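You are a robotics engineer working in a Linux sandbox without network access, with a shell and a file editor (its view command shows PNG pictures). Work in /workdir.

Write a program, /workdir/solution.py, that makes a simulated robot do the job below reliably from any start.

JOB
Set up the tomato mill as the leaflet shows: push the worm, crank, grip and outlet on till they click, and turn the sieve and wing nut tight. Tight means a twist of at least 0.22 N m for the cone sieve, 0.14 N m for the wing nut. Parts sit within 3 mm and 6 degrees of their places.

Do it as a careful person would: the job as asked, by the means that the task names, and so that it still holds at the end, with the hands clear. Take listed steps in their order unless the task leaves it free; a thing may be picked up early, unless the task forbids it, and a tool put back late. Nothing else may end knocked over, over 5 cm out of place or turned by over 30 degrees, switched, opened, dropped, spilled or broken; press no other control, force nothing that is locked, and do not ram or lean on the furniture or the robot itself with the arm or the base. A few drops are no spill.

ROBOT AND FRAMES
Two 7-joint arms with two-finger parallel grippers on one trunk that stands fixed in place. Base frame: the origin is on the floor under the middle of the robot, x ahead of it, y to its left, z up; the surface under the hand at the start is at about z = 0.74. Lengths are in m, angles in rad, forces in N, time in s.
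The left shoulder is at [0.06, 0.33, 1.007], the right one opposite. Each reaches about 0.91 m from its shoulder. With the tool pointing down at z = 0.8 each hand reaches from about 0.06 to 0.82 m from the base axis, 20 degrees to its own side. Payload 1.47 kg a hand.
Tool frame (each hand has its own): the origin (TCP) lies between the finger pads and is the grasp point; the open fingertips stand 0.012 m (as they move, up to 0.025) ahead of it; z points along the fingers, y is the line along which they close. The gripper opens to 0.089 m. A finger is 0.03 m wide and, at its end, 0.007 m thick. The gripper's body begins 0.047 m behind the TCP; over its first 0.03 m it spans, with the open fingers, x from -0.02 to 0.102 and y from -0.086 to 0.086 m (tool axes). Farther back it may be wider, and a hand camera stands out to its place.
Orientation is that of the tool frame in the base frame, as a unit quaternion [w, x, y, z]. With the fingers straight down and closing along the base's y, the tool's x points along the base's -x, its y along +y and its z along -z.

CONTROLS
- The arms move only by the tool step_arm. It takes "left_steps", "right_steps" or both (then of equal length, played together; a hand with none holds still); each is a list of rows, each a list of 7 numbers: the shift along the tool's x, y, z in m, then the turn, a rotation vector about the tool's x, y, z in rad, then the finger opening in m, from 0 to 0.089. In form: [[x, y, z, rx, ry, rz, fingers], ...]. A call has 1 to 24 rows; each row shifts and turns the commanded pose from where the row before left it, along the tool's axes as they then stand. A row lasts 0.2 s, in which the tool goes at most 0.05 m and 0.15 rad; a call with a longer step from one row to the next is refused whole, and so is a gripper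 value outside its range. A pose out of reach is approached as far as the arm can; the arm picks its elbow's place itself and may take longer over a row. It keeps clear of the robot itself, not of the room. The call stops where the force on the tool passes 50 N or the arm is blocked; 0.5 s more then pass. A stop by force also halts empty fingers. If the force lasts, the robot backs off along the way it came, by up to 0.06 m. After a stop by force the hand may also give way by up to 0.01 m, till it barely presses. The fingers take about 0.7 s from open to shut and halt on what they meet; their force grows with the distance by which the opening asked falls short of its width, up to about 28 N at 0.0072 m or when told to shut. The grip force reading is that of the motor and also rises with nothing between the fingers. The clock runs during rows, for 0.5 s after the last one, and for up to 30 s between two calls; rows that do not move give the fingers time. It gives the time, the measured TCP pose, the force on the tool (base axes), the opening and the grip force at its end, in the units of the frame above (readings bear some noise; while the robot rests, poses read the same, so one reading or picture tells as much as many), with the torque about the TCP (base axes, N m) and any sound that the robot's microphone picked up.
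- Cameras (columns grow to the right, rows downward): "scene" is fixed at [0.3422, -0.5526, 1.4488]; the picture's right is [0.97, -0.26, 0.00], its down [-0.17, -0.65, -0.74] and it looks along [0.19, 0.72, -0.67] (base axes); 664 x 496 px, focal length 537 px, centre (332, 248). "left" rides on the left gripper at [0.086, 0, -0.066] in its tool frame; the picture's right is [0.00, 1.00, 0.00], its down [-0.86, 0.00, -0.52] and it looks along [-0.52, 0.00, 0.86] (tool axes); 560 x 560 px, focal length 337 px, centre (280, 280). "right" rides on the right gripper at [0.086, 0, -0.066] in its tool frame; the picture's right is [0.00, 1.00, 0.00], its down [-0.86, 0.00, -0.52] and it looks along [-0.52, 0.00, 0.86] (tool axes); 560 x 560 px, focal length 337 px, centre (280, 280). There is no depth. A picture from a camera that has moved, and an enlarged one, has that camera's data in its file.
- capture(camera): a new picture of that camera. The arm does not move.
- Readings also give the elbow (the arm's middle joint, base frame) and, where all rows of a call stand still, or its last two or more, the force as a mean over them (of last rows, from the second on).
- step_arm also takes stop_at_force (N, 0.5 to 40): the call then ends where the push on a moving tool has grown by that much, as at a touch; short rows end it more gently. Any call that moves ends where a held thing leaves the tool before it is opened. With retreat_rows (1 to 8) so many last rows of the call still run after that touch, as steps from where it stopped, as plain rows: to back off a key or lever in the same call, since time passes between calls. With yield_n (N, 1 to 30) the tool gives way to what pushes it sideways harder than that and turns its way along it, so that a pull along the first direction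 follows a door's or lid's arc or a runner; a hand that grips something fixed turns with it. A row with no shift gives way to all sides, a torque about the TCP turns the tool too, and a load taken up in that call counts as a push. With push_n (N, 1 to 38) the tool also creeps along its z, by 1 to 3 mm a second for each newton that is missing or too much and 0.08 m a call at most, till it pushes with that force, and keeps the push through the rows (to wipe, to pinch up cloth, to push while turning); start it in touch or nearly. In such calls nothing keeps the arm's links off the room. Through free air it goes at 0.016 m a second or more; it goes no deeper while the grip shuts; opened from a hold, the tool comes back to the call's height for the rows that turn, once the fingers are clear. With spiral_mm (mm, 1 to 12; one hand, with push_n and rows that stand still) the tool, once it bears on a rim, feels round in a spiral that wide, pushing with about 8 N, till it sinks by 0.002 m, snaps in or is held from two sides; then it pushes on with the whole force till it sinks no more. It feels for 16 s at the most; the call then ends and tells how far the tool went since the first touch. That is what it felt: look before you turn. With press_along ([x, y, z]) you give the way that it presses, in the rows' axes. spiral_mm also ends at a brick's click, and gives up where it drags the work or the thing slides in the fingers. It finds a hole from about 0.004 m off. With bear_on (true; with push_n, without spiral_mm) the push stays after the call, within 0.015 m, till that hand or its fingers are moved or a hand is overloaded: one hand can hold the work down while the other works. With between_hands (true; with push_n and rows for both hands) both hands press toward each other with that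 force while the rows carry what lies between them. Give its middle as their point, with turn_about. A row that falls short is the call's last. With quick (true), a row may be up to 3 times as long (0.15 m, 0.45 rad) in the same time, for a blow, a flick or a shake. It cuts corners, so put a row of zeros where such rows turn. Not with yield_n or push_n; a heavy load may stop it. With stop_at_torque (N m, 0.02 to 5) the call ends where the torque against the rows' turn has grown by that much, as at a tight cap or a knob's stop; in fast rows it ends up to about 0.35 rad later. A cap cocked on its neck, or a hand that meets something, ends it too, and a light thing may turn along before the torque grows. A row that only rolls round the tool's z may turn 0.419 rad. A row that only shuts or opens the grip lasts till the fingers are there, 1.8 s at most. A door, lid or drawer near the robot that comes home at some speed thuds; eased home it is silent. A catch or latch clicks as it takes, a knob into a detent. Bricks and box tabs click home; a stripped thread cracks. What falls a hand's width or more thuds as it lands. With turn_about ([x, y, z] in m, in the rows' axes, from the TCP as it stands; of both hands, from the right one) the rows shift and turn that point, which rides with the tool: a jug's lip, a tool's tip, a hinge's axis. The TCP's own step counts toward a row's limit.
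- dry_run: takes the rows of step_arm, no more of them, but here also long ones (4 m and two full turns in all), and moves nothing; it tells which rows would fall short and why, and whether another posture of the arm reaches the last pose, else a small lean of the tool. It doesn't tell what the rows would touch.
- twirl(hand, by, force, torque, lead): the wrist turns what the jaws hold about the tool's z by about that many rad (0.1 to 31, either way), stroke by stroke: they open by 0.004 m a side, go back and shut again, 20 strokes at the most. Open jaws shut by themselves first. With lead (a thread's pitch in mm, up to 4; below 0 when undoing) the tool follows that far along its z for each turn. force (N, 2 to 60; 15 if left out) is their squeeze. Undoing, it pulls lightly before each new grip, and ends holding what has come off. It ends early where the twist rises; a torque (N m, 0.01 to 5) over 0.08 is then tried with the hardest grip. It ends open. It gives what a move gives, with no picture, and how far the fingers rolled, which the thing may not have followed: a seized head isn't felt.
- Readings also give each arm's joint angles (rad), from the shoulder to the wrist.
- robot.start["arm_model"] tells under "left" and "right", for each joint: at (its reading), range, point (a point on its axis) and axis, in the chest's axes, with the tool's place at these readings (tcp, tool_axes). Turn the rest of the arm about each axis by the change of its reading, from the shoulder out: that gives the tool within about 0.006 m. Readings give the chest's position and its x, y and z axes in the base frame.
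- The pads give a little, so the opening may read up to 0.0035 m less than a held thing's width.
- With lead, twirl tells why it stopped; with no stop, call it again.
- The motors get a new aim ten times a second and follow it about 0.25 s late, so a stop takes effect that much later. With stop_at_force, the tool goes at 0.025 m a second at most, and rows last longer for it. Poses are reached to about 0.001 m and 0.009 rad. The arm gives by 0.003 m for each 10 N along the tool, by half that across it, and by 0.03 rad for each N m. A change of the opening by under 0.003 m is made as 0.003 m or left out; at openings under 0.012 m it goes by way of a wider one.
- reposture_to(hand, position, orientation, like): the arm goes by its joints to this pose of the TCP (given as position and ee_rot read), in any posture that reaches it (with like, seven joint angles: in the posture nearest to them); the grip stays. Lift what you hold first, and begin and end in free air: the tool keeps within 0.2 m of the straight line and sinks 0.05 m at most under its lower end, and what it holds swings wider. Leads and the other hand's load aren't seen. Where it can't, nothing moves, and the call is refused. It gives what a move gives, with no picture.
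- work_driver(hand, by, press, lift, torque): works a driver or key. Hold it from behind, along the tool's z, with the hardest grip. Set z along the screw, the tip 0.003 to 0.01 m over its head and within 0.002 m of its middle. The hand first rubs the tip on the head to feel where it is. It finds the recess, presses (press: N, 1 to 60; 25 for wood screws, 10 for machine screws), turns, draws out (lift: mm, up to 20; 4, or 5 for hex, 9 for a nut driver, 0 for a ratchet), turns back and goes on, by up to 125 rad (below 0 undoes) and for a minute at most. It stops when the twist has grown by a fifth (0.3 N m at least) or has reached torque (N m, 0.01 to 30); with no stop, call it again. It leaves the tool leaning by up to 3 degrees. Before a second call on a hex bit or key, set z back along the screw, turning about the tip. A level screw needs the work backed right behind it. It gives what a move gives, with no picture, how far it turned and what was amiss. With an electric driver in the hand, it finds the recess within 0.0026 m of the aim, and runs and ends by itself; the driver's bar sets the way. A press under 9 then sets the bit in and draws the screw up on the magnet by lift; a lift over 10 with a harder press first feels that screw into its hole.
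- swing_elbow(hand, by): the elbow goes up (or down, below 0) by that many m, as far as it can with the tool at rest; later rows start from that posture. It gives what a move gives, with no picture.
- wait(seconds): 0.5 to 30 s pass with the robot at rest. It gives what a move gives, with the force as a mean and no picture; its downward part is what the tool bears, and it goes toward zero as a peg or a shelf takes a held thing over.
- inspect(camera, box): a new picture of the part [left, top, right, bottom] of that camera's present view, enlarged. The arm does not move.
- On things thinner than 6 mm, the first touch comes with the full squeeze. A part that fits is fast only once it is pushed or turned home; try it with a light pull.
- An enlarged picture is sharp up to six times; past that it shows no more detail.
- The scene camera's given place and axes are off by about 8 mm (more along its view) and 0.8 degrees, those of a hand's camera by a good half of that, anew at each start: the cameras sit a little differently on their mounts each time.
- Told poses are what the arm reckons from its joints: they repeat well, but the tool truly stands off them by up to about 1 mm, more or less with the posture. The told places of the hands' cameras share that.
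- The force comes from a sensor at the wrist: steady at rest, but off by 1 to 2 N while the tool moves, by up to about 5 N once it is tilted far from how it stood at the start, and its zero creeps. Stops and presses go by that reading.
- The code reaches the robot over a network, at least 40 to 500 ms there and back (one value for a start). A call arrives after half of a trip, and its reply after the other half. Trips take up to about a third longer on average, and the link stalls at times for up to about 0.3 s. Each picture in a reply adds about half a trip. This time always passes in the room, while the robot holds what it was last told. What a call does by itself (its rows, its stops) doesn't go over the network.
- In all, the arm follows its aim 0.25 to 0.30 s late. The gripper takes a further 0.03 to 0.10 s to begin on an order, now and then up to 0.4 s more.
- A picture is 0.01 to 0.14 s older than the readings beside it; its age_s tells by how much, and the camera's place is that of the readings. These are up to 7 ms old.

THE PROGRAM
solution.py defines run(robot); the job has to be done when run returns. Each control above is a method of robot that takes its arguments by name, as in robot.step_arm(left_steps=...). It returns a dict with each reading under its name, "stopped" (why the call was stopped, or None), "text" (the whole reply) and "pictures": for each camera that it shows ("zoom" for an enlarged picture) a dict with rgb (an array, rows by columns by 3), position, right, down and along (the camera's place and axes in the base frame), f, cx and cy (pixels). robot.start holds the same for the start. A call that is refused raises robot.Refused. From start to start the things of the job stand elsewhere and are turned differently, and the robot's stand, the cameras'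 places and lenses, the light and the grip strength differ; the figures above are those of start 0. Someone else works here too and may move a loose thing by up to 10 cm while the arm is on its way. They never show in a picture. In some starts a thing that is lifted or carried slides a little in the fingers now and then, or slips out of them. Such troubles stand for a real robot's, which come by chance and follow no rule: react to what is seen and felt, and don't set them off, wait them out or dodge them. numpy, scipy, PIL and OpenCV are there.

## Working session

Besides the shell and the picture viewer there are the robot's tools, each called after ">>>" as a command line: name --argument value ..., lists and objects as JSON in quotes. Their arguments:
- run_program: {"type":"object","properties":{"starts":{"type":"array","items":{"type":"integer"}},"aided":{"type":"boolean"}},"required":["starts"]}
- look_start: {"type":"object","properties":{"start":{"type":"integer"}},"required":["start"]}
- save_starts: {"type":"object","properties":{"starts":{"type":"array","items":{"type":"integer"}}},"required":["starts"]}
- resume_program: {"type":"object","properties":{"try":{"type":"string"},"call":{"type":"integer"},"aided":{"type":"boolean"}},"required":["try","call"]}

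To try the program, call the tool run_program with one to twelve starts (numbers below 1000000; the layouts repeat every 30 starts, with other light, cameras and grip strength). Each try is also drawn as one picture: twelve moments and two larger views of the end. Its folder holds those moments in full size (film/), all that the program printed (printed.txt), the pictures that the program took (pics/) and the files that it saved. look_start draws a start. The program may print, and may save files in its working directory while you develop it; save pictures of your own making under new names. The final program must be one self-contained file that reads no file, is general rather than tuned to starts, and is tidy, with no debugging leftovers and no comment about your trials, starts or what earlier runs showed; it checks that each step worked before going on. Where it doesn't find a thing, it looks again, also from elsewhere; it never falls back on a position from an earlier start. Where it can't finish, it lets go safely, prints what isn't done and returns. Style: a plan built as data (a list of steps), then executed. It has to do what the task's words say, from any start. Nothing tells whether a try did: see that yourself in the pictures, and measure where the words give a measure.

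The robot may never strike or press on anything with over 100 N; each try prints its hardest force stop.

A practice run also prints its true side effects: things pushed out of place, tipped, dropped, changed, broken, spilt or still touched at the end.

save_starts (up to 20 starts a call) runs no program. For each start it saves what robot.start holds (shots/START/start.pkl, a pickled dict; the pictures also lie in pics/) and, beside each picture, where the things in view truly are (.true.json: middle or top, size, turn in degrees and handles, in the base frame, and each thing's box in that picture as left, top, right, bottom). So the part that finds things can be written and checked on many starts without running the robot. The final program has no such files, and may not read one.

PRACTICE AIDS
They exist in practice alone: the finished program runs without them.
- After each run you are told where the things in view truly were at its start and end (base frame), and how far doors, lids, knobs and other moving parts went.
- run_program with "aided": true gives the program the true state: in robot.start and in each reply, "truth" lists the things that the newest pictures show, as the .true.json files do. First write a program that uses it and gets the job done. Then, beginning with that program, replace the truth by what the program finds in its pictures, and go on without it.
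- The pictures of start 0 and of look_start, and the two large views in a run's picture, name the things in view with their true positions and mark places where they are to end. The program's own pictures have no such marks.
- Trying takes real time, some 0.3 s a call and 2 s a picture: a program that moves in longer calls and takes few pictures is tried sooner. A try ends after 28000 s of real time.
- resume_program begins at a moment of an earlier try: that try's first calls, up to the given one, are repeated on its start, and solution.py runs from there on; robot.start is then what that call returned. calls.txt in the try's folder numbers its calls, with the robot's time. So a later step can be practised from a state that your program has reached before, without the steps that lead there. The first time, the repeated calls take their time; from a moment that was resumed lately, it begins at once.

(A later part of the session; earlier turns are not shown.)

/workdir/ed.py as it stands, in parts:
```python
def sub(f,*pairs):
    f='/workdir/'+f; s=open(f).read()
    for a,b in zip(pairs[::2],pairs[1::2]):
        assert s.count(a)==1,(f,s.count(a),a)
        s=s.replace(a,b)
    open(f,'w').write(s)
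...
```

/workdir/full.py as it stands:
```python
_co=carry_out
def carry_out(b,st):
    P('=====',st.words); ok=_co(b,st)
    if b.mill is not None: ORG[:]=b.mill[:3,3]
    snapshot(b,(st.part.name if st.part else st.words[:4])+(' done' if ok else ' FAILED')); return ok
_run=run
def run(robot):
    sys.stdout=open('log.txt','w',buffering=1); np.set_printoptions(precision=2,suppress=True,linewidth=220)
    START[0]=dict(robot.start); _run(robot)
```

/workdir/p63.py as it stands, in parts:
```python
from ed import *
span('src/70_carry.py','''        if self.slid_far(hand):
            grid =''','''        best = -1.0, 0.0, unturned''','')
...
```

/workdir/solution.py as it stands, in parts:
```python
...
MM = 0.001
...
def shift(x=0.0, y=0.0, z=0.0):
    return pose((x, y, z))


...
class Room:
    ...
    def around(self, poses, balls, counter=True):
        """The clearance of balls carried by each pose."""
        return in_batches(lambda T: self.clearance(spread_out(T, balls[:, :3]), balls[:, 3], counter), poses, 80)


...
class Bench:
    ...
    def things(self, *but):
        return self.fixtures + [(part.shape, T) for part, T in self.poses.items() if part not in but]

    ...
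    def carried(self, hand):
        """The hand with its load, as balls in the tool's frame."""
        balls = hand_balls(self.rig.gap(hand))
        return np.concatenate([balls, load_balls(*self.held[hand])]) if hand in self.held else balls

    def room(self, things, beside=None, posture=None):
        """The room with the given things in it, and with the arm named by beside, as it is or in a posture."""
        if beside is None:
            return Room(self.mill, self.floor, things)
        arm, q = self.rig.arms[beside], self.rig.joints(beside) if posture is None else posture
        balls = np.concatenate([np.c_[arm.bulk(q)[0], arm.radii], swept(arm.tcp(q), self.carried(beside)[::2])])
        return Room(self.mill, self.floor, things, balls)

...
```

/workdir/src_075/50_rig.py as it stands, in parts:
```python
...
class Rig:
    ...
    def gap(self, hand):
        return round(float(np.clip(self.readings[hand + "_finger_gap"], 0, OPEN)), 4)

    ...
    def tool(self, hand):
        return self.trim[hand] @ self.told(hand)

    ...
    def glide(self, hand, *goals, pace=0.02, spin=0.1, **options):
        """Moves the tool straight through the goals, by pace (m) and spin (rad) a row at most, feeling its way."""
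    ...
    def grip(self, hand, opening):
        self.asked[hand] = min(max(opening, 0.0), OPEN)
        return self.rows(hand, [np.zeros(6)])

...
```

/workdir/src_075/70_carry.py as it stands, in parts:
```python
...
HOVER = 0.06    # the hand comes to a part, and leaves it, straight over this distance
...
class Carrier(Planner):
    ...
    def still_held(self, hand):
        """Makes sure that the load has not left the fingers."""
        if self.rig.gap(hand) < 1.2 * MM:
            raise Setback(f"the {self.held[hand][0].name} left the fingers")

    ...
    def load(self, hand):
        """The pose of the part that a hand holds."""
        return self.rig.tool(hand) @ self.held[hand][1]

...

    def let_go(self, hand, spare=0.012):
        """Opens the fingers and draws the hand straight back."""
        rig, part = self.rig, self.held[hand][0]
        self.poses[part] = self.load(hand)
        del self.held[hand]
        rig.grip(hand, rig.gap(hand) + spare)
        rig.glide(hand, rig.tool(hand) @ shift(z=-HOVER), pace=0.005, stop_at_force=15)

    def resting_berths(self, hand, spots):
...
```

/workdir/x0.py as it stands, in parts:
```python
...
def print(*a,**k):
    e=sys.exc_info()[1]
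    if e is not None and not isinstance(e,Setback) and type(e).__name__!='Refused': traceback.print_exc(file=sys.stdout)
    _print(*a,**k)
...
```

```bash
cd /workdir && cat src/80_fit.py src/50_rig.py
```

```text
# ---------------------------------------------------------------- fitting parts

STROKE = np.radians(60)     # how far the hand turns a threaded part at a time
HARDEST_PUSH = 32
TIGHT_ENOUGH = 1.4          # times the twist that is asked
LIKELY_ROLLS = {NUT: np.arange(12) * np.pi / 12, CRANK: np.arange(-3, 4) * 0.06, WORM: np.arange(8) * np.pi / 4}


def roll_of(T):
    return np.arctan2(T[1, 0], T[0, 0])


class Fitter(Carrier):
    """Puts parts on the mill, makes them fast and checks them."""

    def seat_of(self, part):
        if part is GRIP:
            return self.poses[CRANK] @ inverse(CRANK.seat) @ GRIP.seat
        return self.mill @ part.seat

    def berths(self, part):
        """Where the grasp that carries the part may leave it."""
        seat, short = self.seat_of(part), 0.056 if part is WORM else part.proud
        turns, costs = spins(part), 0.0
        if part in (CRANK, NUT):
            angles = np.radians(degrees(-90, 90) if part is CRANK else np.r_[degrees(45, 70, 5), degrees(225, 250, 5)])
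            turns, costs = np.array([turn(Z * angle) for angle in angles]), 0.2 * np.abs(angles) * (part is CRANK)
        return Berths(seat @ shift(z=short) @ turns, costs, seat[:3, 2] * (part.travel + AHEAD - short))

    def put_on(self, part):
        """Fetches the part and leads it on to the mill, or to its place on the counter."""
        if part in self.mounted:
            return
        rig, berths = self.rig, self.berths(part)
        hand = self.holder(part) or self.fetch(part, berths)
        for _ in range(2):
            place = None if self.slid_far(hand) else self.line_up(hand, berths)
            if place is None:
                break
            outside, outward, rig.clicked = rig.tool(hand), place[:3, 2], False
            if self.slide(hand, place, -outward, 0.002 if part.travel else SAG, part.travel > 0, part is not WORM):
                self.mounted.append(part)
                return
            depth = (outside - rig.tool(hand))[:3, 3] @ outward
            rig.glide(hand, pose(outward * (depth + AHEAD)) @ rig.tool(hand), pace=0.004, yield_n=3)
        self.put_down(hand)
        raise Setback(f"the {part.name} would not go on as it sat in the fingers")

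    def release(self, part):
        """Lets go of a part that is on the mill, and sees where it has come to rest."""
        hand = self.holder(part)
        if hand:
            self.let_go(hand)
            if part is CRANK:
                self.rig.call("wait", seconds=5)
        self.see_on_mill(part)

    def match(self, view, part, guess):
        """How well a picture shows a mounted part near a guess, or farther off its seat, and its pose."""
        spread = np.r_[np.full(3, 0.0015), 0.02 + 0.15 * np.abs(guess[:3, 2]) * (part.sides > 0 or part is WORM)]
        best = 0.0, guess
        for out in np.arange(0, part.travel * (part is not WORM) + MM, 0.005):
            if out > 0.008 and best[0] > PLAIN:
                break
            for roll in LIKELY_ROLLS.get(part, [0]):
                T, support = settle([view], part.shape, guess @ shift(z=out) @ turn(Z * roll),
                                    spread if part.travel else freedom(part, guess), (3, 2, 1, 0.6),
                                    self.things(part), 900 if part is WORM else 300)
                score = support + 0.1 * (part is WORM) - min(15 * apart(T, guess)[0], 0.06)
                best = max(best, (score, T), key=by_score)
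        return best

    def well_placed(self, hand, part, T):
        """Whether a hand's camera happens to stand where it can measure a part at T."""
        camera = (self.rig.tool(hand) @ CAMERA)[:3, 3]
        if not part.travel:
            return camera[2] > TABLE + 0.14 and self.in_sight(hand, part, T) > 0.5
        return part is not CRANK and abs(unit(apply(T, part.shape.middle) - camera) @ T[:3, 2]) < 0.85

    def see_on_mill(self, part, from_elsewhere=False):
        """Measures a part that should be on the mill, from several places if need be."""
        rig, seat = self.rig, self.seat_of(part)
        last = inverse(seat) @ self.poses[part]
        height, roll = max(last[2, 3], 0) * (part.travel > 0), 0 if part is CRANK else roll_of(last)
        guess = seat @ shift(z=0 if from_elsewhere else height) @ turn(Z * roll)
        middle, best = apply(guess, part.shape.middle), (0.0, guess)
        hand = min(HANDS, key=lambda hand: np.linalg.norm(rig.tool(hand)[:3, 3] - middle))
        sides = [(230, 255), (180, 205)] if part is CRANK else [(150, 180, 210), (120, 240)]
        if from_elsewhere:
            sides.reverse()
        elif self.well_placed(hand, part, guess):
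            sides.insert(0, ())
        for azimuths in sides:
            if azimuths:
                self.look_from(hand, viewpoints(middle, 0.22, azimuths, (30, 45) if part.travel else (45, 55)))
            if self.in_sight(hand, part, guess) > 0.2:
                if not part.travel:
                    self.take_bearings(hand)
                view = rig.picture(hand, middle, part.shape.radius + 0.015) or rig.picture(hand)
                best = max(best, self.match(view, part, guess), key=by_score)
            if best[0] > PLAIN:
                break
        self.poses[part] = best[1]
        if best[0] < PLAIN - 0.13:
            self.mounted.remove(part)
            del self.poses[part]
            raise Setback(f"the {part.name} is not where it was put")

    def misturn(self, part):
        """How far a part is turned about its axis from how it should be, where that matters."""
        roll = roll_of(inverse(self.seat_of(part)) @ self.poses[part])
        return wrapped(roll * part.sides) / part.sides if part in (CRANK, DISH) else 0.0

    def misfit(self, part):
        """How far a part is from its seat: sideways, along its axis, and by what angle."""
        off = inverse(self.seat_of(part)) @ self.poses[part]
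        x, y, z = apply(off, Z * part.shape.middle) - Z * part.shape.middle
        return np.hypot(x, y), z, max(abs(self.misturn(part)), angle_of(off[:3, 2], Z))

    def lead_on(self, part):
        """Takes a new hold of a part that is on the mill, and leads it to its seat."""
        self.release(part)
        rig, seat = self.rig, self.seat_of(part) @ shift(z=part.proud)
        off = inverse(seat) @ self.poses[part]
        place = seat @ turn(Z * (roll_of(off) - self.misturn(part)))
        moves = backed(HOVER, 0) + drawn(-seat[:3, 2], off[2, 3])
        way, = self.make_room(part, lambda without: [
            self.best_way(LEADING[part], self.lying(part), moves, (part, *without))])
        if not np.isfinite(way.cost):
            raise Setback(f"no hand can get at the {part.name}")
        self.begin(way)
        self.seize(part, way)
        if part is not CRANK:   # the camera sees only its hub, which tells nothing of how it is turned
            self.look_at_load(way.hand)
        rig.glide(way.hand, place @ shift(z=off[2, 3]) @ inverse(self.held[way.hand][1]),
                  pace=0.002, spin=0.02, stop_at_force=12)
        if part.travel and not self.slide(way.hand, place, -seat[:3, 2], 0.005 if part is WORM else 0.002):
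            raise Setback(f"the {part.name} would not go on")

    def true_up(self, part):
        """Lets go of the part, and sets it right till it is turned as it should be and stands where it should."""
        self.release(part)
        for _ in range(3):
            sideways, along, _ = self.misfit(part)
            near = along < 2 * MM + 3 * part.proud if part.travel else sideways < 1.1 * MM
            if self.rig.clicked or near and abs(self.misturn(part)) < np.radians(1.2):
                break
            self.lead_on(part)
            self.release(part)

    def push_till_click(self, hand, direction):
        """Pushes harder by degrees till a click is heard or the hand slides on, then eases off."""
        rig, start = self.rig, self.rig.tool(hand)[:3, 3]
        for force in range(8, HARDEST_PUSH + 1, 4):
            if rig.clicked or (rig.tool(hand)[:3, 3] - start) @ direction > 0.009:
                break
            rig.push(hand, direction, force, 7, yield_n=2)
        rig.push(hand, direction, 1, 10, yield_n=2)

    def click(self, part):
        """Pushes the part home with the hand that holds it, or else with the fingertips on its end."""
        rig, hand, outward = self.rig, self.holder(part), self.seat_of(part)[:3, 2]
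        if hand:
            self.push_till_click(hand, -outward)
            self.let_go(hand)
        if not rig.clicked:
            self.see_on_mill(part)
            around = Berths(self.poses[part] @ spins(BUSH))
            way, = self.make_room(part, lambda without: [
                self.best_way(PRESSING[part], around, drawn(outward, 0.025, 0), (part, WORM, *without))])
            if not np.isfinite(way.cost):
                raise Setback(f"no hand can press on the {part.name}")
            self.begin(way)
            rig.arrive(way.hand, pose(outward * 0.018) @ way.tools[1])
            rig.glide(way.hand, pose(-outward * (self.misfit(part)[1] + 0.005)) @ way.tools[1],
                      pace=0.002, stop_at_force=5)
            self.push_till_click(way.hand, -outward)
            rig.glide(way.hand, pose(outward * 0.028) @ rig.tool(way.hand), pace=0.007)
        if not rig.clicked:
            raise Setback(f"the {part.name} did not click")
        self.poses[part] = self.poses[part] @ shift(z=-self.misfit(part)[1])

    def turning_way(self, part, T, without):
        """The handiest way for a stroke on a threaded part at T.

        The fingers can't grip across the nut's wings, so after a stroke one of them flicks the near wing on.
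        """
        rolls = np.radians(degrees(0, 355, 5))
        starts = Berths(np.array([T @ turn(Z * roll) for roll in rolls]), 2 * np.sin(rolls) ** 2 * (part is NUT))
        ways = []
        for grasp in TURNING[part]:
            moves = backed(HOVER) + screwed(T, *np.linspace(0, STROKE, 5))
            if part is NUT:
                moves += [(moves[-1][0], shift(0, -aside * grasp.tool[1, 1], -0.0185)) for aside in (0, 0.045, 0)]
            ways.append(self.best_way([grasp], starts, moves, (part, WORM, *without)))
        return min(ways, key=lambda way: way.cost)

    def tighten(self, part):
        """Turns the part down its thread, stroke by stroke, till it bears well over the twist that is asked."""
        self.release(part)
        if self.misfit(part)[1] > part.proud + 0.003:
            self.lead_on(part)
            self.release(part)
        rig, seat, flick = self.rig, self.seat_of(part), part is NUT
        T = seat @ shift(z=part.proud / 2) @ turn(Z * roll_of(inverse(seat) @ self.poses[part]))
        forth = screwed(T, *np.linspace(0, STROKE, 5))
        way, = self.make_room(part, lambda without: [self.turning_way(part, T, without)])
        if not np.isfinite(way.cost):
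            raise Setback(f"no hand can turn the {part.name}")
        hand, arc = way.hand, way.tools[1:6]
        self.begin(way)
        self.reach_in(hand, arc[0])
        due = int(part.turns * 2 * np.pi / (np.pi if flick else STROKE))
        held_fast, posture = 0, rig.joints(hand)
        for stroke in range(2 * due + 6):
            if rig.astray(hand, posture) > 0.03:    # the elbow creeps from stroke to stroke
                rig.glide(hand, way.tools[0])
                self.begin(way)
                self.reach_in(hand, arc[0])
                posture = rig.joints(hand)
            rig.grip(hand, 0)
            ahead = staged(rig.tool(hand), forth[1:])
            stopped = rig.glide(hand, *ahead, spin=0.09 if stroke < due - 1 else 0.022,
                                stop_at_torque=2 * part.twist + 0.08, **rig.bearing(hand, -T[:3, 2], 3))["stopped"]
            borne, turned = rig.twisting(hand, T), apart(rig.tool(hand), arc[0])[1]
            across_wings = rig.gap(hand) > way.grasp.width + 0.012
            rig.grip(hand, way.grasp.opening)
            tight = borne - rig.twisting(hand, T) > TIGHT_ENOUGH * part.twist or "torque" in str(stopped)
            if flick and not tight and not across_wings and turned > 0.9 * STROKE:
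                rig.glide(hand, way.tools[6])
                rig.glide(hand, way.tools[7], pace=0.005, stop_at_force=12)
                rig.glide(hand, way.tools[8], arc[-1])
            rig.glide(hand, *arc[int(min(turned / STROKE, 0.99) * 4)::-1], spin=0.14)
            held_fast = held_fast + 1 if tight else 0
            if held_fast == 2:
                break
        rig.glide(hand, way.tools[0])
        self.poses[part] = seat
        if held_fast < 2:
            raise Setback(f"the {part.name} did not come tight")

    def in_place(self, part):
        sideways, along, angle = self.misfit(part)
        return np.hypot(sideways, along) < (2.5 if part.travel else 2) * MM and angle < np.radians(5)

    def check(self, part):
        """Lets go of the part and makes sure that it sits in its place."""
        self.release(part)
        if not self.in_place(part):
            self.see_on_mill(part, from_elsewhere=True)
        if not self.in_place(part):
            sideways, along, angle = self.misfit(part)
            self.rig.clicked &= bool(along < 2 * MM)
            raise Setback(f"the {part.name} is {np.hypot(sideways, along) / MM:.1f} mm and "
                          f"{np.degrees(angle):.0f} degrees off its place")
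        seat = self.seat_of(part)
        self.poses[part] = seat @ turn(Z * roll_of(inverse(seat) @ self.poses[part]))
        self.blamed.clear()

    def take_stock(self, part):
        """After a setback: makes sure where everything is, and sets down any load but this part on its first try."""
        again = self.latest in self.blamed[-1:]
        self.blamed.append(self.latest)
        for hand, (load, _) in list(self.held.items()):
            lost = self.rig.gap(hand) < 1.2 * MM
            unseen = lost or self.look_at_load(hand) < 0.3
            if lost or unseen and load in self.mounted:
                self.let_go(hand)
                self.find_again(load)
            elif load not in self.mounted and (load is not part or again or unseen):
                self.put_down(hand)
        for each in PARTS:
            if each not in self.poses and not self.holder(each):
                self.search(each, self.taken_from.get(each, self.mill))
        if part is GRIP and not self.held:
            self.see_on_mill(CRANK, from_elsewhere=len(self.blamed) % 2 == 0)

    def withdraw(self):
        """Lets go of everything, on the mill or on the counter, and takes both hands clear."""
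        for hand in sorted(HANDS, key=lambda hand: self.rig.tool(hand)[2, 3]):
            if hand in self.held:
                part = self.held[hand][0]
                if part in self.mounted or self.rig.gap(hand) < 1.2 * MM:
                    self.let_go(hand)
                else:
                    self.put_down(hand)
            self.park(hand)

    def look_over(self):
        """Looks from where the hands wait whether the parts that nothing holds fast are still in their places."""
        def shown(hand, part):
            T = self.poses[part]
            view = self.rig.picture(hand, apply(T, part.shape.middle), part.shape.radius + 0.015)
            score, seen = self.match(view, part, T) if view else (0.0, T)
            return score > SURE and apart(seen, T)[0] < 0.005

        self.doubtful = [part for part in (HOPPER, PUSHER, CUP, DISH)
                         if part in self.mounted and not any(shown(hand, part) for hand in HANDS)]

    def find_again(self, part):
        if part in self.mounted:
            self.see_on_mill(part)
        else:
            self.search(part, self.poses[part])


# ---------------------------------------------------------------- the robot

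class Setback(Exception):
    """Something did not go as planned; the step may be tried again."""


class Rig:
    """The robot's controls in terms of poses, with the newest readings."""

    def __init__(self, robot):
        self.robot, self.readings = robot, dict(robot.start)
        chest = pose(robot.start["chest position"], np.array(robot.start["chest axes"]).T)
        self.arms = {hand: Arm(hand, robot.start["arm_model"][hand], chest) for hand in HANDS}
        self.eyes = {hand: Eye(robot.start["pictures"][hand], self.told(hand)) for hand in HANDS}
        self.asked = dict.fromkeys(HANDS, OPEN)
        self.trim = dict.fromkeys(HANDS, np.eye(4))
        self.idle = dict.fromkeys(HANDS, np.zeros(3))
        self.clicked = False    # whether the last sound of a push fit was one that took

    def call(self, control, **arguments):
        try:
            reply = getattr(self.robot, control)(**arguments)
        except self.robot.Refused as refusal:
            raise Setback(f"{control} was refused: {refusal}") from None
        self.readings.update(reply)
        for sound in re.findall("snap|click|pop", str(reply.get("heard"))):
            self.clicked = sound != "pop"
        return reply

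    def joints(self, hand):
        return np.array(self.readings[hand + "_joint angles"])

    def gap(self, hand):
        return round(float(np.clip(self.readings[hand + "_finger_gap"], 0, OPEN)), 4)

    def force(self, hand):
        return np.array(self.readings[hand + "_contact_force"])

    def torque(self, hand):
        return np.array(self.readings[hand + "_wrist_torque"])

    def told(self, hand):
        rotation = Rotation.from_quat(np.roll(self.readings[hand + "_ee_rot"], -1)).as_matrix()
        return pose(self.readings[hand + "_position"], rotation)

    def tool(self, hand):
        return self.trim[hand] @ self.told(hand)

    def rest(self):
        """Lets the arms come to rest in free air, and notes what their sensors read there."""
        self.call("wait", seconds=0.5)
        self.idle = {hand: self.force(hand) for hand in HANDS}

    def rows(self, hand, steps, **options):
        rows = [[*map(float, step), float(self.asked[hand])] for step in steps]
        return self.call("step_arm", **{hand + "_steps": rows}, **options)

    def glide(self, hand, *goals, pace=0.02, spin=0.1, **options):
        """Moves the tool straight through the goals, by pace (m) and spin (rad) a row at most, feeling its way."""
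        poses, options = [self.tool(hand)], options or {"stop_at_force": 20}
        for goal in goals:
            poses += between(poses[-1], goal, pace, spin)
        steps = [untwist(inverse(a) @ b) for a, b in zip(poses, poses[1:])]
        for first in range(0, len(steps), 24):
            reply = self.rows(hand, steps[first:first + 24], **options)
            if reply["stopped"]:
                break
        return reply

    def arrive(self, hand, goal, **options):
        """Glides to a goal in free air, and makes up for what the arm falls short."""
        for _ in range(3):
            distance, angle = apart(self.tool(hand), goal)
            if distance < 1.1 * MM and angle < 0.012 or self.glide(hand, goal, **options)["stopped"]:
                break

    def bearing(self, hand, direction, force):
        """The options with which rows bear along a direction with a force."""
        return dict(push_n=float(np.clip(force - self.idle[hand] @ direction, 1, 38)),
                    press_along=(direction @ self.tool(hand)[:3, :3]).tolist())

    def push(self, hand, direction, force, rows, **options):
        return self.rows(hand, [np.zeros(6)] * rows, **self.bearing(hand, direction, force), **options)

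    def twisting(self, hand, T):
        """The torque on the tool about the z axis of a pose."""
        return (self.torque(hand) + np.cross(self.tool(hand)[:3, 3] - T[:3, 3], self.force(hand))) @ T[:3, 2]

    def grip(self, hand, opening):
        self.asked[hand] = min(max(opening, 0.0), OPEN)
        return self.rows(hand, [np.zeros(6)])

    def give_way(self, hand):
        """Backs a hand away from whatever presses on it."""
        push = self.force(hand) - self.idle[hand]
        if np.linalg.norm(push) > 4:
            self.glide(hand, pose(unit(push) * 0.008) @ self.tool(hand), pace=0.004)

    def astray(self, hand, q):
        """How far the arm's links are from where a posture would put them."""
        here, there = self.arms[hand].bulk([self.joints(hand), q])
        return np.linalg.norm(here - there, axis=1).max()

    def leap(self, hand, q, room, balls):
        """Goes straight by the joints to a posture in one quick move; gives None if that is unsafe or refused.

        The tool sways on long leaps, so they have to be short where the balls that ride with it pass near things.
        """
        now = self.joints(hand)
        tools = self.arms[hand].tcp(np.linspace(now, q, 21))
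        places = tools[:, :3, 3]
        bend = np.linalg.norm(places - np.linspace(places[0], places[-1], 21), axis=1).max()
        dip, span = places[[0, -1], 2].min() - places[:, 2].min(), np.abs(q - now).max()
        swayed = tools[2:-2, None] @ np.array([turn(axis * min(0.16 * span, 0.3)) for axis in (X, Y, -X, -Y)])
        spare = room.around(swayed, np.vstack([balls, WRIST])) - 0.008 if span > 0.4 else room.around(swayed, balls)
        if bend < 0.15 and dip < 0.035 and min(spare.min(), room.around(tools, balls).min()) > 0.006:
            quaternion = np.roll(Rotation.from_matrix(tools[-1, :3, :3]).as_quat(), 1)
            with contextlib.suppress(Setback):
                return self.call("reposture_to", hand=hand, position=(places[-1] - self.eyes[hand].offset).tolist(),
                                 orientation=quaternion.tolist(), like=q.tolist())
        return None

    def swing(self, hand, start, goal, room, balls):
        """Follows the straight line between two postures by leaps, and row by row where no leap will do."""
        while not np.allclose(start, goal):
            q = goal
            while not (reply := self.leap(hand, q, room, balls)) and np.abs(q - start).max() > 0.15:
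                q = (start + q) / 2
            tools = self.arms[hand].tcp([(start + q) / 2, q])
            reply, start = reply or self.glide(hand, *tools, pace=0.005, spin=0.04, stop_at_force=8), q
            if reply["stopped"]:
                self.give_way(hand)
                raise Setback(f"the {hand} arm stopped on its way: {reply['stopped']}")
            if self.astray(hand, q) > 0.09:
                raise Setback(f"the {hand} arm does not come into the posture that it needs")

    def picture(self, hand, point=None, radius=None):
        """The hand camera's whole view, or the part of it round a point; None if the point is out of view."""
        eye = self.eyes[hand]
        if point is None:
            picture = self.call("capture", camera=hand)["pictures"][hand]
        else:
            x, y, z = apply(inverse(self.tool(hand) @ eye.mount), point)
            middle = np.array([x, y]) / max(z, 0.01) * eye.f + eye.centre
            half = int(np.clip(radius / max(z, 0.01) * eye.f, eye.size / 12, eye.size / 2))
            if (np.abs(middle - eye.size / 2) > (eye.size + half) / 2).any():
                return None
            left, top = np.clip(middle - half, 0, eye.size - 2 * half).astype(int).tolist()
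            reply = self.call("inspect", camera=hand, box=[left, top, left + 2 * half, top + 2 * half])
            picture = reply["pictures"]["zoom"]
        view = View(picture, eye, self.gap(hand))
        self.trim[hand] = view.tool @ inverse(self.told(hand))
        return view
```

```bash
cd /workdir && cat src/00_head.py src/55_bench.py src/60_look.py src/44_room.py
```

```text
"""Sets up the tomato mill in the order of its leaflet."""
import contextlib
import functools
import itertools
import re
from dataclasses import dataclass, replace

import cv2
import numpy as np
from scipy import ndimage
from scipy.sparse.csgraph import dijkstra
from scipy.spatial import cKDTree
from scipy.spatial.distance import cdist
from scipy.spatial.transform import Rotation

# ---------------------------------------------------------------- the bench: what stands where

def other(hand):
    return HANDS[1 - HANDS.index(hand)]


def load_balls(part, T=np.eye(4)):
    """A part as small balls, in the frame in which T gives its pose."""
    points = apply(T, part.shape.skin[::len(part.shape.skin) // 250 + 1])
    return np.c_[points, np.full(len(points), 0.002)]


def swept(poses, balls):
    """The balls as each of the poses carries them, in one list."""
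    return np.c_[spread_out(poses, balls[:, :3]).reshape(-1, 3), np.tile(balls[:, 3], len(poses))]


def viewpoints(target, distance, azimuths, elevations):
    """Camera poses that look at the target from the given directions (degrees), rolled every way."""
    poses = []
    for azimuth, elevation in np.radians(list(itertools.product(azimuths, elevations))):
        out = np.array([np.cos(azimuth) * np.cos(elevation), np.sin(azimuth) * np.cos(elevation), np.sin(elevation)])
        level = aimed(target + distance * out, -out, (-np.sin(azimuth), np.cos(azimuth), 0))
        poses += [level @ turn(Z * roll) for roll in np.radians(degrees(0, 330, 30))]
    return np.array(poses)


class Bench:
    """Knows where the mill and its parts are, and moves the arms among them."""

    def __init__(self, rig):
        self.rig = rig
        self.mill = None
        self.floor = TABLE + 0.12   # the arms stay above this until the parts are found
        self.fixtures = []          # (shape, pose) of the mill, the leaflet and the worm's rest
        self.poses = {}             # of the parts that no hand holds
        self.held = {}              # for a hand, its part and the part's pose in the tool's frame
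        self.taken_from = {}        # for a part, its pose when it was last picked up
        self.spun = {}              # and how its grasp was then turned about its axis
        self.gripped = {}           # and what the fingers then read
        self.mounted = []           # the parts that are on the mill or in their places
        self.doubtful = []          # those of them that the last look over the mill did not show there
        self.latest = None, None    # the hand and the grasp that were last used
        self.blamed = []            # those that were last used before each setback of the present step
        self.rng = np.random.default_rng(1)
        self.homes = {}             # for a hand, the posture in which it waits

    def things(self, *but):
        return self.fixtures + [(part.shape, T) for part, T in self.poses.items() if part not in but]

    def loose(self, *but):
        return [part for part in self.poses if part not in self.mounted and part not in but]

    def carried(self, hand):
        """The hand with its load, as balls in the tool's frame."""
        balls = hand_balls(self.rig.gap(hand))
        return np.concatenate([balls, load_balls(*self.held[hand])]) if hand in self.held else balls

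    def room(self, things, beside=None, posture=None):
        """The room with the given things in it, and with the arm named by beside, as it is or in a posture."""
        if beside is None:
            return Room(self.mill, self.floor, things)
        arm, q = self.rig.arms[beside], self.rig.joints(beside) if posture is None else posture
        balls = np.concatenate([np.c_[arm.bulk(q)[0], arm.radii], swept(arm.tcp(q), self.carried(beside)[::2])])
        return Room(self.mill, self.floor, things, balls)

    def travel(self, hand, q, make_way=True):
        """Takes an arm to a posture. The other arm is parked first if it is in the way."""
        rig, arm = self.rig, self.rig.arms[hand]
        if np.abs(rig.joints(hand) - q).max() < 0.03:
            return
        if make_way and self.in_the_way(hand, np.linspace(rig.joints(hand), q, 8)[1:]):
            self.park(other(hand))
        room, balls = self.room(self.things(), other(hand)), self.carried(hand)
        now, goals = rig.joints(hand), [q] + [turned_over(q)] * bool(forwardness(q) < 0.8)
        for goal in sorted(goals, key=lambda goal: np.linalg.norm(goal - now)):
            path = route(arm, room, now, goal, balls, hand in self.held, self.rng) if arm.slack(goal) > 0.1 else None
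            if path is not None:
                break
        else:
            raise Setback(f"the {hand} arm finds no free way")
        for start, goal in zip([now, *path], path):
            rig.swing(hand, start, goal, room, balls)
        rig.rest()

    def in_the_way(self, hand, q):
        """Whether the other arm is near this one in any of the postures."""
        arm, second = self.rig.arms[hand], self.rig.arms[other(hand)]
        bulk = np.concatenate([*arm.bulk(q), arm.tcp(q)[:, :3, 3]])
        beside = np.concatenate([*second.bulk(self.rig.joints(other(hand))), [self.rig.tool(other(hand))[:3, 3]]])
        return cdist(bulk, beside).min() < 0.2

    def home(self, hand):
        """The posture in which an arm waits at its side and overlooks the counter."""
        if hand not in self.homes:
            y = self.mill[1, 3] + (0.34 if hand == "left" else -0.36)
            x = min(0.3, self.mill[0, 3] - 0.25)
            middle = apply(self.mill, (-0.08, 0.2 if hand == "left" else 0, -AXIS_HEIGHT))
            cameras = [aimed((x, y, z), middle - (x, y, z), X) @ turn(Z * roll)
                       for z in (1.17, 1.22) for roll in np.radians(degrees(0, 330, 30))]
            self.homes[hand] = self.handiest(hand, np.array(cameras) @ inverse(CAMERA), 0.0, self.room(self.fixtures))
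        return self.homes[hand]

    def park(self, hand):
        if apart(self.rig.tool(hand), self.rig.arms[hand].tcp(self.home(hand))[0])[0] > 0.02:
            self.travel(hand, self.home(hand), make_way=False)

    def handiest(self, hand, tools, costs, room):
        """The posture for the handiest of the tool poses."""
        costs = costs + crowding(room.around(tools, self.carried(hand)) - 0.015, 0.025)
        fitting = np.isfinite(costs)
        reach, q = follow(self.rig.arms[hand], room, tools[fitting, None], self.rig.joints(hand))
        if not np.isfinite(reach).any():
            raise Setback(f"the {hand} hand cannot get where it is needed")
        return q[np.argmin(costs[fitting] + reach)]

    def look_from(self, hand, cameras, costs=0.0):
        tools = cameras @ inverse(self.rig.eyes[hand].mount)
        self.travel(hand, self.handiest(hand, tools, costs, self.room(self.things())))


# ---------------------------------------------------------------- looking

SURE = 0.42     # the score from which a close picture counts as showing a part
PLAIN = 0.52    # the score from which one picture of a part is enough


class Lookout(Bench):
    """Finds the mill and the parts with the hand cameras."""

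    def survey(self):
        """Measures the mill from close by, which also sets the cameras right, and finds all the parts."""
        rig, close = self.rig, []
        for hand, azimuths in (("right", (255, 185)), ("left", (105, 175))):
            for azimuth in azimuths:
                cameras = viewpoints(self.mill[:3, 3], 0.26, (azimuth - 10, azimuth + 10), (45, 55))
                rolled = cameras[:, :3, 0] @ rig.tool(hand)[:3, 1]
                self.look_from(hand, cameras, np.abs(rolled))
                close += [rig.picture(hand), rig.picture(hand, self.mill[:3, 3], 0.075)]
        views = [self.overview(hand, -0.09, y) for hand, y in zip(HANDS, (0.27, -0.08))]
        self.mill = calibrate(list(rig.eyes.values()), close + views, self.mill, (4, 2, 1, 0.7))
        self.fixtures[0] = MILL, self.mill
        hunches = {}
        for part in PARTS:
            score, T = self.spot(part, views + close[::4] * bool(part.shape.radius < 0.05), HANDS, usual=True)
            (self.poses if score > PLAIN else hunches)[part] = T
        for part, hunch in hunches.items():
            self.search(part, hunch)
        worm = self.poses[WORM]
        self.fixtures.append((WORM_REST, aimed((*apply(worm, 0.1055 * Z)[:2], TABLE), Z, worm[:3, 2])))
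        self.floor = TABLE

    def find_mill(self):
        """Finds the mill and its leaflet. If the pictures don't show the mill, the hands turn for others."""
        rig = self.rig
        for _ in range(4):
            views = [rig.picture(hand) for hand in HANDS]
            fits = [settle(views, MILL, guess, (0.01, 0.01, 0.001, 1e-4, 1e-4, 0.01), (12, 8, 6, 4, 3, 2), play=0.005)
                    for view in views
                    for guess in sweep([Chart(view, ())], MILL, [shift(z=TABLE + AXIS_HEIGHT)],
                                       ((0.35, -0.4), (0.9, 0.6)), count=2)]
            mill, support = max(fits, key=lambda entry: entry[1], default=(None, 0))
            if support > 0.32:
                break
            for hand in HANDS:
                rig.glide(hand, rig.tool(hand) @ turn(0.5 * Z * np.sign(rig.joints(hand)[6])))
        else:
            raise Setback("the mill is nowhere to be seen")
        self.mill = calibrate(list(rig.eyes.values()), views, mill, (14, 10, 7, 5, 3, 2, 1))
        self.fixtures = [(MILL, self.mill)]
        guesses = sweep([Chart(view, self.fixtures) for view in views], LEAFLET,
                        [shift(z=TABLE) @ turn(Z * yaw) for yaw in np.arange(-0.15, 0.16, 0.015)],
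                        self.mill[:2, 3] + ((0.07, -0.1), (0.24, 0.25)), count=6)
        fits = [settle(views, LEAFLET, guess, (0.01, 0.01, 0.001, 1e-4, 0.01, 0.05), (10, 6, 4, 2), self.fixtures)
                for guess in guesses]
        self.fixtures += [(LEAFLET, T) for T, _ in sorted(fits, key=lambda entry: -entry[1])[:1]]

    def overview(self, hand, x, y):
        """A picture of the counter from high above a place, given in the mill's frame."""
        self.look_from(hand, viewpoints(apply(self.mill, (x, y, -AXIS_HEIGHT)), 0.42, (180,), (70, 80, 90)),
                       np.repeat((0.4, 0.1, 0), 12))
        return self.rig.picture(hand)

    def close_look(self, hand, part, guess, *rivals):
        """Fits a resting part in an enlarged picture; gives its score and pose. A rival has to fit clearly better."""
        view = self.rig.picture(hand, apply(guess, part.shape.middle), part.shape.radius + 0.015)
        best = 0.0, guess
        for start in (guess, *rivals) if view else ():
            score, T = examine([view], part, start, self.things(part), (4, 2.5, 1.5, 1, 0.7))
            best = (score, T) if score > best[0] + 0.04 else best
        return best

    def spot(self, part, views, hands, usual, fallen=False):
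        """Seeks the part in pictures, and has the hands look closely where it seems to be; gives a score and a pose."""
        best = 0.0, self.mill
        for score, guess in candidates(views, part, self.things(part), self.mill[:2, 3] + WORKTOP, usual):
            for hand in sorted(hands, key=lambda hand: apart(self.rig.tool(hand), guess)[0]):
                if score > 0.2 and best[0] < PLAIN + 0.15 * fallen and self.in_sight(hand, part, guess) > 0.35:
                    rivals = end_for_end(part, guess) if fallen or part is WORM else ()
                    best = max(best, self.close_look(hand, part, guess, *rivals), key=by_score)
        return best

    def search(self, part, near):
        """Looks for a part from several places, first near the given pose."""
        self.poses.pop(part, None)
        start = np.clip((inverse(self.mill) @ near)[:2, 3], (-0.2, -0.15), (0.04, 0.33))
        places = [start, (-0.15, -0.08), (-0.15, 0.25), (0.06, -0.1), (0.06, 0.2), (-0.2, 0.08), (0.0, 0.35)]
        best = 0.0, near
        for x, y in sorted(places, key=lambda place: np.linalg.norm(place - start)):
            hand = "left" if self.mill[1, 3] + y > 0.1 else "right"
            with contextlib.suppress(Setback):
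                view = self.overview(hand, *self.rng.normal((x, y), 0.01 * min(len(self.blamed), 3)))
                for usual in (True, False):
                    if best[0] < PLAIN + 0.1:
                        best = max(best, self.spot(part, [view], [hand], usual, fallen=True), key=by_score)
            if best[0] > PLAIN:
                break
        if best[0] < SURE:
            raise Setback(f"the {part.name} is nowhere to be seen")
        self.poses[part] = best[1]

    def confirm(self, hand, part, guess):
        """Measures a resting part where it should be, or else seeks it; tells whether it was there."""
        score, self.poses[part] = self.close_look(hand, part, guess)
        if score < SURE - 0.1:
            self.search(part, guess)
        return score >= SURE - 0.1

    def take_bearings(self, hand):
        """Sets an arm's standing error right for its present posture, by a picture of the mill's spout."""
        view, things = self.rig.picture(hand), self.things()
        to_camera = inverse(view.camera)
        sights = [Sight(view, shape, lambda x, T=T: to_camera @ pose(-x) @ T,
                        view.cover(thing for thing in things if thing[0] is not shape))
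                  for shape, T in things if shape in (MILL, SIEVE.shape, OUTLET.shape)]
        error, support = fit(sights, np.full(3, MM), (3, 2, 1, 0.6))
        if support > SURE:
            view.eye.offset = view.eye.offset + error

    def in_sight(self, hand, part, T):
        """The share of a part at T that a hand's camera has in plain view."""
        rig, eye = self.rig, self.rig.eyes[hand]
        camera = rig.tool(hand) @ eye.mount
        gripper = [(shape(rig.gap(hand)), rig.tool(hand)) for shape in (fingers, knuckles)]
        loads = [(load.shape, rig.tool(holder) @ inside) for holder, (load, inside) in self.held.items()]
        cover = np.concatenate([shape.front(inverse(camera) @ at) for shape, at in gripper + loads + self.things(part)])
        dots = apply(inverse(camera) @ T, part.shape.dots)
        framed = np.abs(dots[:, :2]).max(1) * eye.f < dots[:, 2] * (eye.size / 2 - 10)
        balls = np.concatenate([np.c_[arm.bulk(rig.joints(name))[0], arm.radii][(arm.link < 6) | (name != hand)]
                                for name, arm in rig.arms.items()]
                               + [swept(rig.tool(other(hand))[None], hand_balls(rig.gap(other(hand))))])
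        centres = apply(inverse(camera), balls[:, :3])
        along = np.clip(dots @ centres.T / (dots ** 2).sum(1, keepdims=True), 0, 1)
        behind_arm = (np.linalg.norm(along[..., None] * dots[:, None] - centres, axis=2) < balls[:, 3] + 0.012).any(1)
        return np.mean(framed & ~behind_arm & ~hidden(dots, cover))

    def glance(self, hand):
        """Checks the loose parts that a hand's camera sees, and seeks any that are gone; tells if one has moved."""
        shown = [part for part in self.loose() if self.in_sight(hand, part, self.poses[part]) > 0.7]
        view, moved, gone = self.rig.picture(hand) if shown else None, False, {}
        for part in shown:
            was = self.poses[part]
            T, support = settle([view], part.shape, was, freedom(part, was), (3, 2), self.things(part), 150)
            if support > 0.45 and apart(T, was)[0] < 0.007:
                continue
            score, T = self.close_look(hand, part, was)
            if score < SURE - 0.1:
                gone[part] = self.poses.pop(part)
            elif apart(T, was)[0] > 0.012:
                self.poses[part], moved = T, True
        for part, place in gone.items():
            self.search(part, place)
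        return moved or bool(gone)


# ---------------------------------------------------------------- keeping clear

# What stands round the bolted mill, as boxes in mm in its frame.
SURROUNDINGS = MM * np.array([
    [(-2000, 480, -900), (2000, 900, 2000)],    # side wall
    [(390, -2000, -900), (900, 2000, 2000)],    # back wall
    [(-130, -350, -130), (100, -250, -105)],    # foot of the stave rack
    [(-121, -328, -130), (75, -260, -12)],      # its staves
    [(-260, -900, -130), (-160, -234, -95)],    # small parts of the grape press
    [(-125, -900, -130), (140, -410, -30)],     # its tray
    [(-30, -600, -130), (60, -500, 200)],       # its spindle
    [(115, -900, -130), (330, -290, 140)],      # its leaflet
])
WORKTOP = MM * np.array([(-305, -240), (200, 470)])
FAR = 0.04


def bounds(points):
    return np.float32([points.min(0), points.max(0)])


class Room:
    """What one arm must keep clear of: counter, surroundings, things as (shape, pose), and balls."""

    def __init__(self, mill, floor, things, balls=()):
        self.mill, self.floor, self.balls = mill, floor, balls
        self.boxes = np.float32(SURROUNDINGS + mill[:3, 3])
        self.things = [(shape, inverse(T), bounds(apply(T, shape.corners))) for shape, T in things]

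    def clearance(self, centres, radii, counter=True):
        """The least clearance in each row of balls, up to FAR. Large balls stand for rougher shapes."""
        radii = np.broadcast_to(np.float32(radii + 0.2 * np.maximum(radii - 0.008, 0)), centres.shape[:-1]).ravel()
        points = centres.reshape(-1, 3)
        columns = np.ascontiguousarray(points.T, np.float32)
        free = np.minimum(columns[2] - radii - (self.floor if counter else 0), FAR)

        def outside(box):
            return np.sqrt(sum(np.maximum(np.maximum(low - column, column - high), 0) ** 2
                               for column, low, high in zip(columns, *box))) - radii

        for box in self.boxes:
            free = np.minimum(free, outside(box))
        for shape, to_shape, box in self.things:
            near = np.flatnonzero(outside(box) < free)
            free[near] = np.minimum(free[near], shape.distance(apply(to_shape, points[near])) - radii[near])
        if len(self.balls):
            near = np.flatnonzero(outside(bounds(self.balls[:, :3])) - 0.08 < free)
            distance = (cdist(points[near], self.balls[:, :3]) - self.balls[:, 3]).min(1)
            free[near] = np.minimum(free[near], distance - radii[near] - 0.015)
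        return free.reshape(centres.shape[:-1]).min(-1, initial=FAR)

    def apart_from_things(self, balls):
        return min((shape.distance(apply(to_shape, balls[:, :3])) - balls[:, 3]).min()
                   for shape, to_shape, _ in self.things)

    def around(self, poses, balls, counter=True):
        """The clearance of balls carried by each pose."""
        return in_batches(lambda T: self.clearance(spread_out(T, balls[:, :3]), balls[:, 3], counter), poses, 80)


def follow(arm, room, ways, now):
    """For each way (a row of tool poses) the cost of the best posture in which to begin it, and that posture."""
    costs, best = np.full(len(ways), np.inf), np.zeros((len(ways), 7))
    if not len(ways):
        return costs, best
    first, way = arm.postures(ways[:, 0])
    habit = 0.03 * ((first - now) ** 2) @ (0.5, 1, 0.5, 1, 1, 1, 0.3) + 0.02 * first ** 2 @ (1, 3, 1, 0, 2, 0, 0)
    q, worst = first, np.zeros(len(first))
    for k in range(ways.shape[1]):
        q, reached = arm.solve(ways[way, k], q, 4)
        clearance = in_batches(lambda batch: arm.clearance(batch, room), q, 500)
        worst = np.maximum(worst, arm.strain(q) + 2 * crowding(clearance, 0.035))
        alive = reached & np.isfinite(worst)
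        first, way, habit, q, worst = (values[alive] for values in (first, way, habit, q, worst))
    order = np.argsort(-(habit + worst))
    costs[way[order]], best[way[order]] = (habit + worst)[order], first[order]
    return costs, best


def shortest(lengths):
    """The length and the nodes of the shortest path from node 0 to node 1."""
    reached, before = dijkstra(lengths, indices=1, return_predecessors=True)
    path = [0]
    while before[path[-1]] >= 0:
        path.append(before[path[-1]])
    return reached[0], path


def route(arm, room, start, goal, balls, laden, rng):
    """Postures through which the joints can go straight from start to goal; None if there are none.

    The balls ride with the tool. A laden hand stays low and over the counter where it can.
    """
    ends = np.array([start, goal])
    end_tools = arm.tcp(ends)

    def clearance(q):
        return np.stack([arm.clearance(q, room) + 0.01, room.around(arm.tcp(q), balls)], 1)

    at_ends = np.minimum(clearance(ends) - 0.001, 0.7 * clearance(ends))

    def free(q):
        away = np.linalg.norm(q[:, None] - ends, axis=2)[..., None]
        return (clearance(q) > np.minimum(ample, (at_ends + ample * np.maximum(away - 0.1, 0)).min(1))).all(1)

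    def toll(q):
        x, _, z = (arm.tcp(q)[:, :3, 3] - room.mill[:3, 3]).T
        risk = 20 * np.maximum(WORKTOP[0, 0] + 0.05 - x, 0) + 6 * np.maximum(z - 0.05, 0)
        return np.mean(risk if laden else 6 * np.maximum(0.05 - z, 0))

    def search(nodes, neighbours):
        """The best path found over the nodes. Only the legs of paths that promise most are tried."""
        nodes = np.concatenate([ends, nodes])
        lengths = np.linalg.norm((nodes[:, None] - nodes) * (0.7, 1, 0.7, 1, 0.7, 0.7, 0.3), axis=2) + 0.3
        far = np.argsort(np.argsort(lengths)) > neighbours
        lengths[far & far.T] = np.inf
        proven = np.full_like(lengths, np.inf)
        for tried in range(2 * len(nodes) + 30):
            hope, path = shortest(lengths)
            cost, safe_path = shortest(proven)
            if cost <= hope * (1.001 + (tried / 50) ** 2):
                break
            a, b = next(leg for leg in zip(path, path[1:]) if not np.isfinite(proven[leg]))
            q = np.linspace(nodes[a], nodes[b], int(lengths[a, b] / 0.04))[1:-1]
            clear = free(q[::5]).all() and free(q).all()
            length = lengths[a, b] * (1 + toll(q)) if clear else np.inf
            lengths[a, b] = lengths[b, a] = proven[a, b] = proven[b, a] = length
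        return nodes[safe_path[1:]] if np.isfinite(cost) else None

    exits = np.repeat(ends, 3, 0)
    outward = unit([way for tool in end_tools for way in (Z, -tool[:3, 2], Z - X)])
    for _ in range(5):
        tools = arm.tcp(exits[-6:])
        tools[:, :3, 3] += 0.055 * outward
        exits = np.concatenate([exits, arm.solve(tools, exits[-6:], 4)[0]])
    for count, neighbours, ample in ((40, 100, 0.02), (150, 10, 0.015), (400, 10, 0.01), (800, 12, 0.005)):
        base = rng.choice([0, 1, 0.5, 0.3, 0.7], count, p=[0.3, 0.3, 0.2, 0.1, 0.1])[:, None] * (goal - start) + start
        size = rng.uniform(0.2, min(1 + count / 150, 2.5), (count, 1))
        tools = arm.tcp(base)
        tools[:, :3, 3] += size * (rng.normal((-0.03, 0, 0.1), 0.07, (count, 3)) - 0.05 * tools[:, :3, 2])
        nodes = arm.solve(tools, base, 6)[0] + size * rng.normal(0, 0.07 + count / 8000, (count, 7))
        nodes = np.concatenate([exits[6:], nodes])
        path = search(nodes[(arm.slack(nodes) > 0.15) & np.isfinite(arm.strain(nodes)) & free(nodes)], neighbours)
        if path is not None:
            shorter = search(path[:-1], len(path)) if len(path) > 2 else None
            return path if shorter is None else shorter
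    return None
```

```bash
cd /workdir && grep -n "1.2 \* MM" src/*.py; cat > p64.py <<'EOF'
from ed import *
sub('src/50_rig.py', '''    def force(self, hand):
''', '''    def shut(self, hand):
        """Whether the fingers have met, with nothing between them."""
        return self.gap(hand) < 1.2 * MM

    def force(self, hand):
''')
sub('src/70_carry.py', "if self.rig.gap(hand) < 1.2 * MM:", "if self.rig.shut(hand):")
sub('src/80_fit.py', "lost = self.rig.gap(hand) < 1.2 * MM", "lost = self.rig.shut(hand)")
sub('src/80_fit.py', "or self.rig.gap(hand) < 1.2 * MM:", "or self.rig.shut(hand):")
sub('src/70_carry.py', '''    def let_go(self, hand, spare=0.012):
        """Opens the fingers and draws the hand straight back."""
        rig, part = self.rig, self.held[hand][0]
        self.poses[part] = self.load(hand)
        del self.held[hand]
        rig.grip(hand, rig.gap(hand) + spare)
        rig.glide(hand, rig.tool(hand) @ shift(z=-HOVER), pace=0.005, stop_at_force=15)
''', '''    def let_go(self, hand):
        """Opens the fingers and draws the hand straight back, unless it has lost its load in free air."""
        rig, part, lost = self.rig, self.held[hand][0], self.rig.shut(hand)
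        self.poses[part] = self.load(hand)
        del self.held[hand]
        rig.grip(hand, rig.gap(hand) + 0.012)
        if not lost or self.room(self.things(part)).around(rig.tool(hand)[None], self.carried(hand))[0] < 0.008:
            rig.glide(hand, rig.tool(hand) @ shift(z=-HOVER), pace=0.005, stop_at_force=15)
''')
EOF
PYTHONPATH=. python p64.py; grep -n "let_go(" src/*.py x0.py x1.py devtail.py full.py; cat src/[0-9]*.py > solution.py
python - <<'EOF'
import ast,re,collections
s=open('/workdir/solution.py').read()
t=ast.parse(s)
print(len(s.splitlines()), 'lines; max', max(map(len,s.splitlines())))
words=collections.Counter(re.findall(r'[A-Za-z_]\w*',s))
names=set()
for n in ast.walk(t):
    if isinstance(n,(ast.FunctionDef,ast.ClassDef)): names.add(n.name)
    if isinstance(n,ast.Name) and isinstance(n.ctx,ast.Store): names.add(n.id)
    if isinstance(n,ast.Attribute) and isinstance(n.ctx,ast.Store): names.add(n.attr)
    if isinstance(n,ast.arg): names.add(n.arg)
loads=collections.Counter()
for n in ast.walk(t):
    if isinstance(n,ast.Name) and isinstance(n.ctx,ast.Load): loads[n.id]+=1
    if isinstance(n,ast.Attribute) and isinstance(n.ctx,ast.Load): loads[n.attr]+=1
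    if isinstance(n,ast.Constant) and isinstance(n.value,str): loads[n.value]+=1
print([n for n in names if not loads[n]])
# unused locals / args per function
for f in ast.walk(t):
    if isinstance(f,ast.FunctionDef):
        st={n.id for n in ast.walk(f) if isinstance(n,ast.Name) and isinstance(n.ctx,ast.Store)}|{a.arg for a in f.args.args}
        ld={n.id for n in ast.walk(f) if isinstance(n,ast.Name) and isinstance(n.ctx,ast.Load)}
        u=st-ld-{'_','self'}
        if u: print(f.name,u)
EOF
python -m pyflakes solution.py 2>&1 | head; grep -n -i -E "open\(|\.save|imwrite|pickle|start [0-9]|trial|earlier|debug|TODO" solution.py; grep -n "print(" solution.py
```

```text
src/20_shapes.py:103:def hidden(points, triangles, slack=1.2 * MM):
src/70_carry.py:326:        if self.rig.gap(hand) < 1.2 * MM:
src/80_fit.py:265:            lost = self.rig.gap(hand) < 1.2 * MM
src/80_fit.py:283:                if part in self.mounted or self.rig.gap(hand) < 1.2 * MM:
src/70_carry.py:410:    def let_go(self, hand):
src/70_carry.py:441:        self.let_go(hand)
src/80_fit.py:53:            self.let_go(hand)
src/80_fit.py:165:            self.let_go(hand)
src/80_fit.py:268:                self.let_go(hand)
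src/80_fit.py:284:                    self.let_go(hand)
2418 lines; max 120
['_']
python3.13: No module named pyflakes
2404:            print(f"{step.words}: {setback}")
2418:    print(f"Not done: {left}" if left else "The tomato mill is set up.")
```

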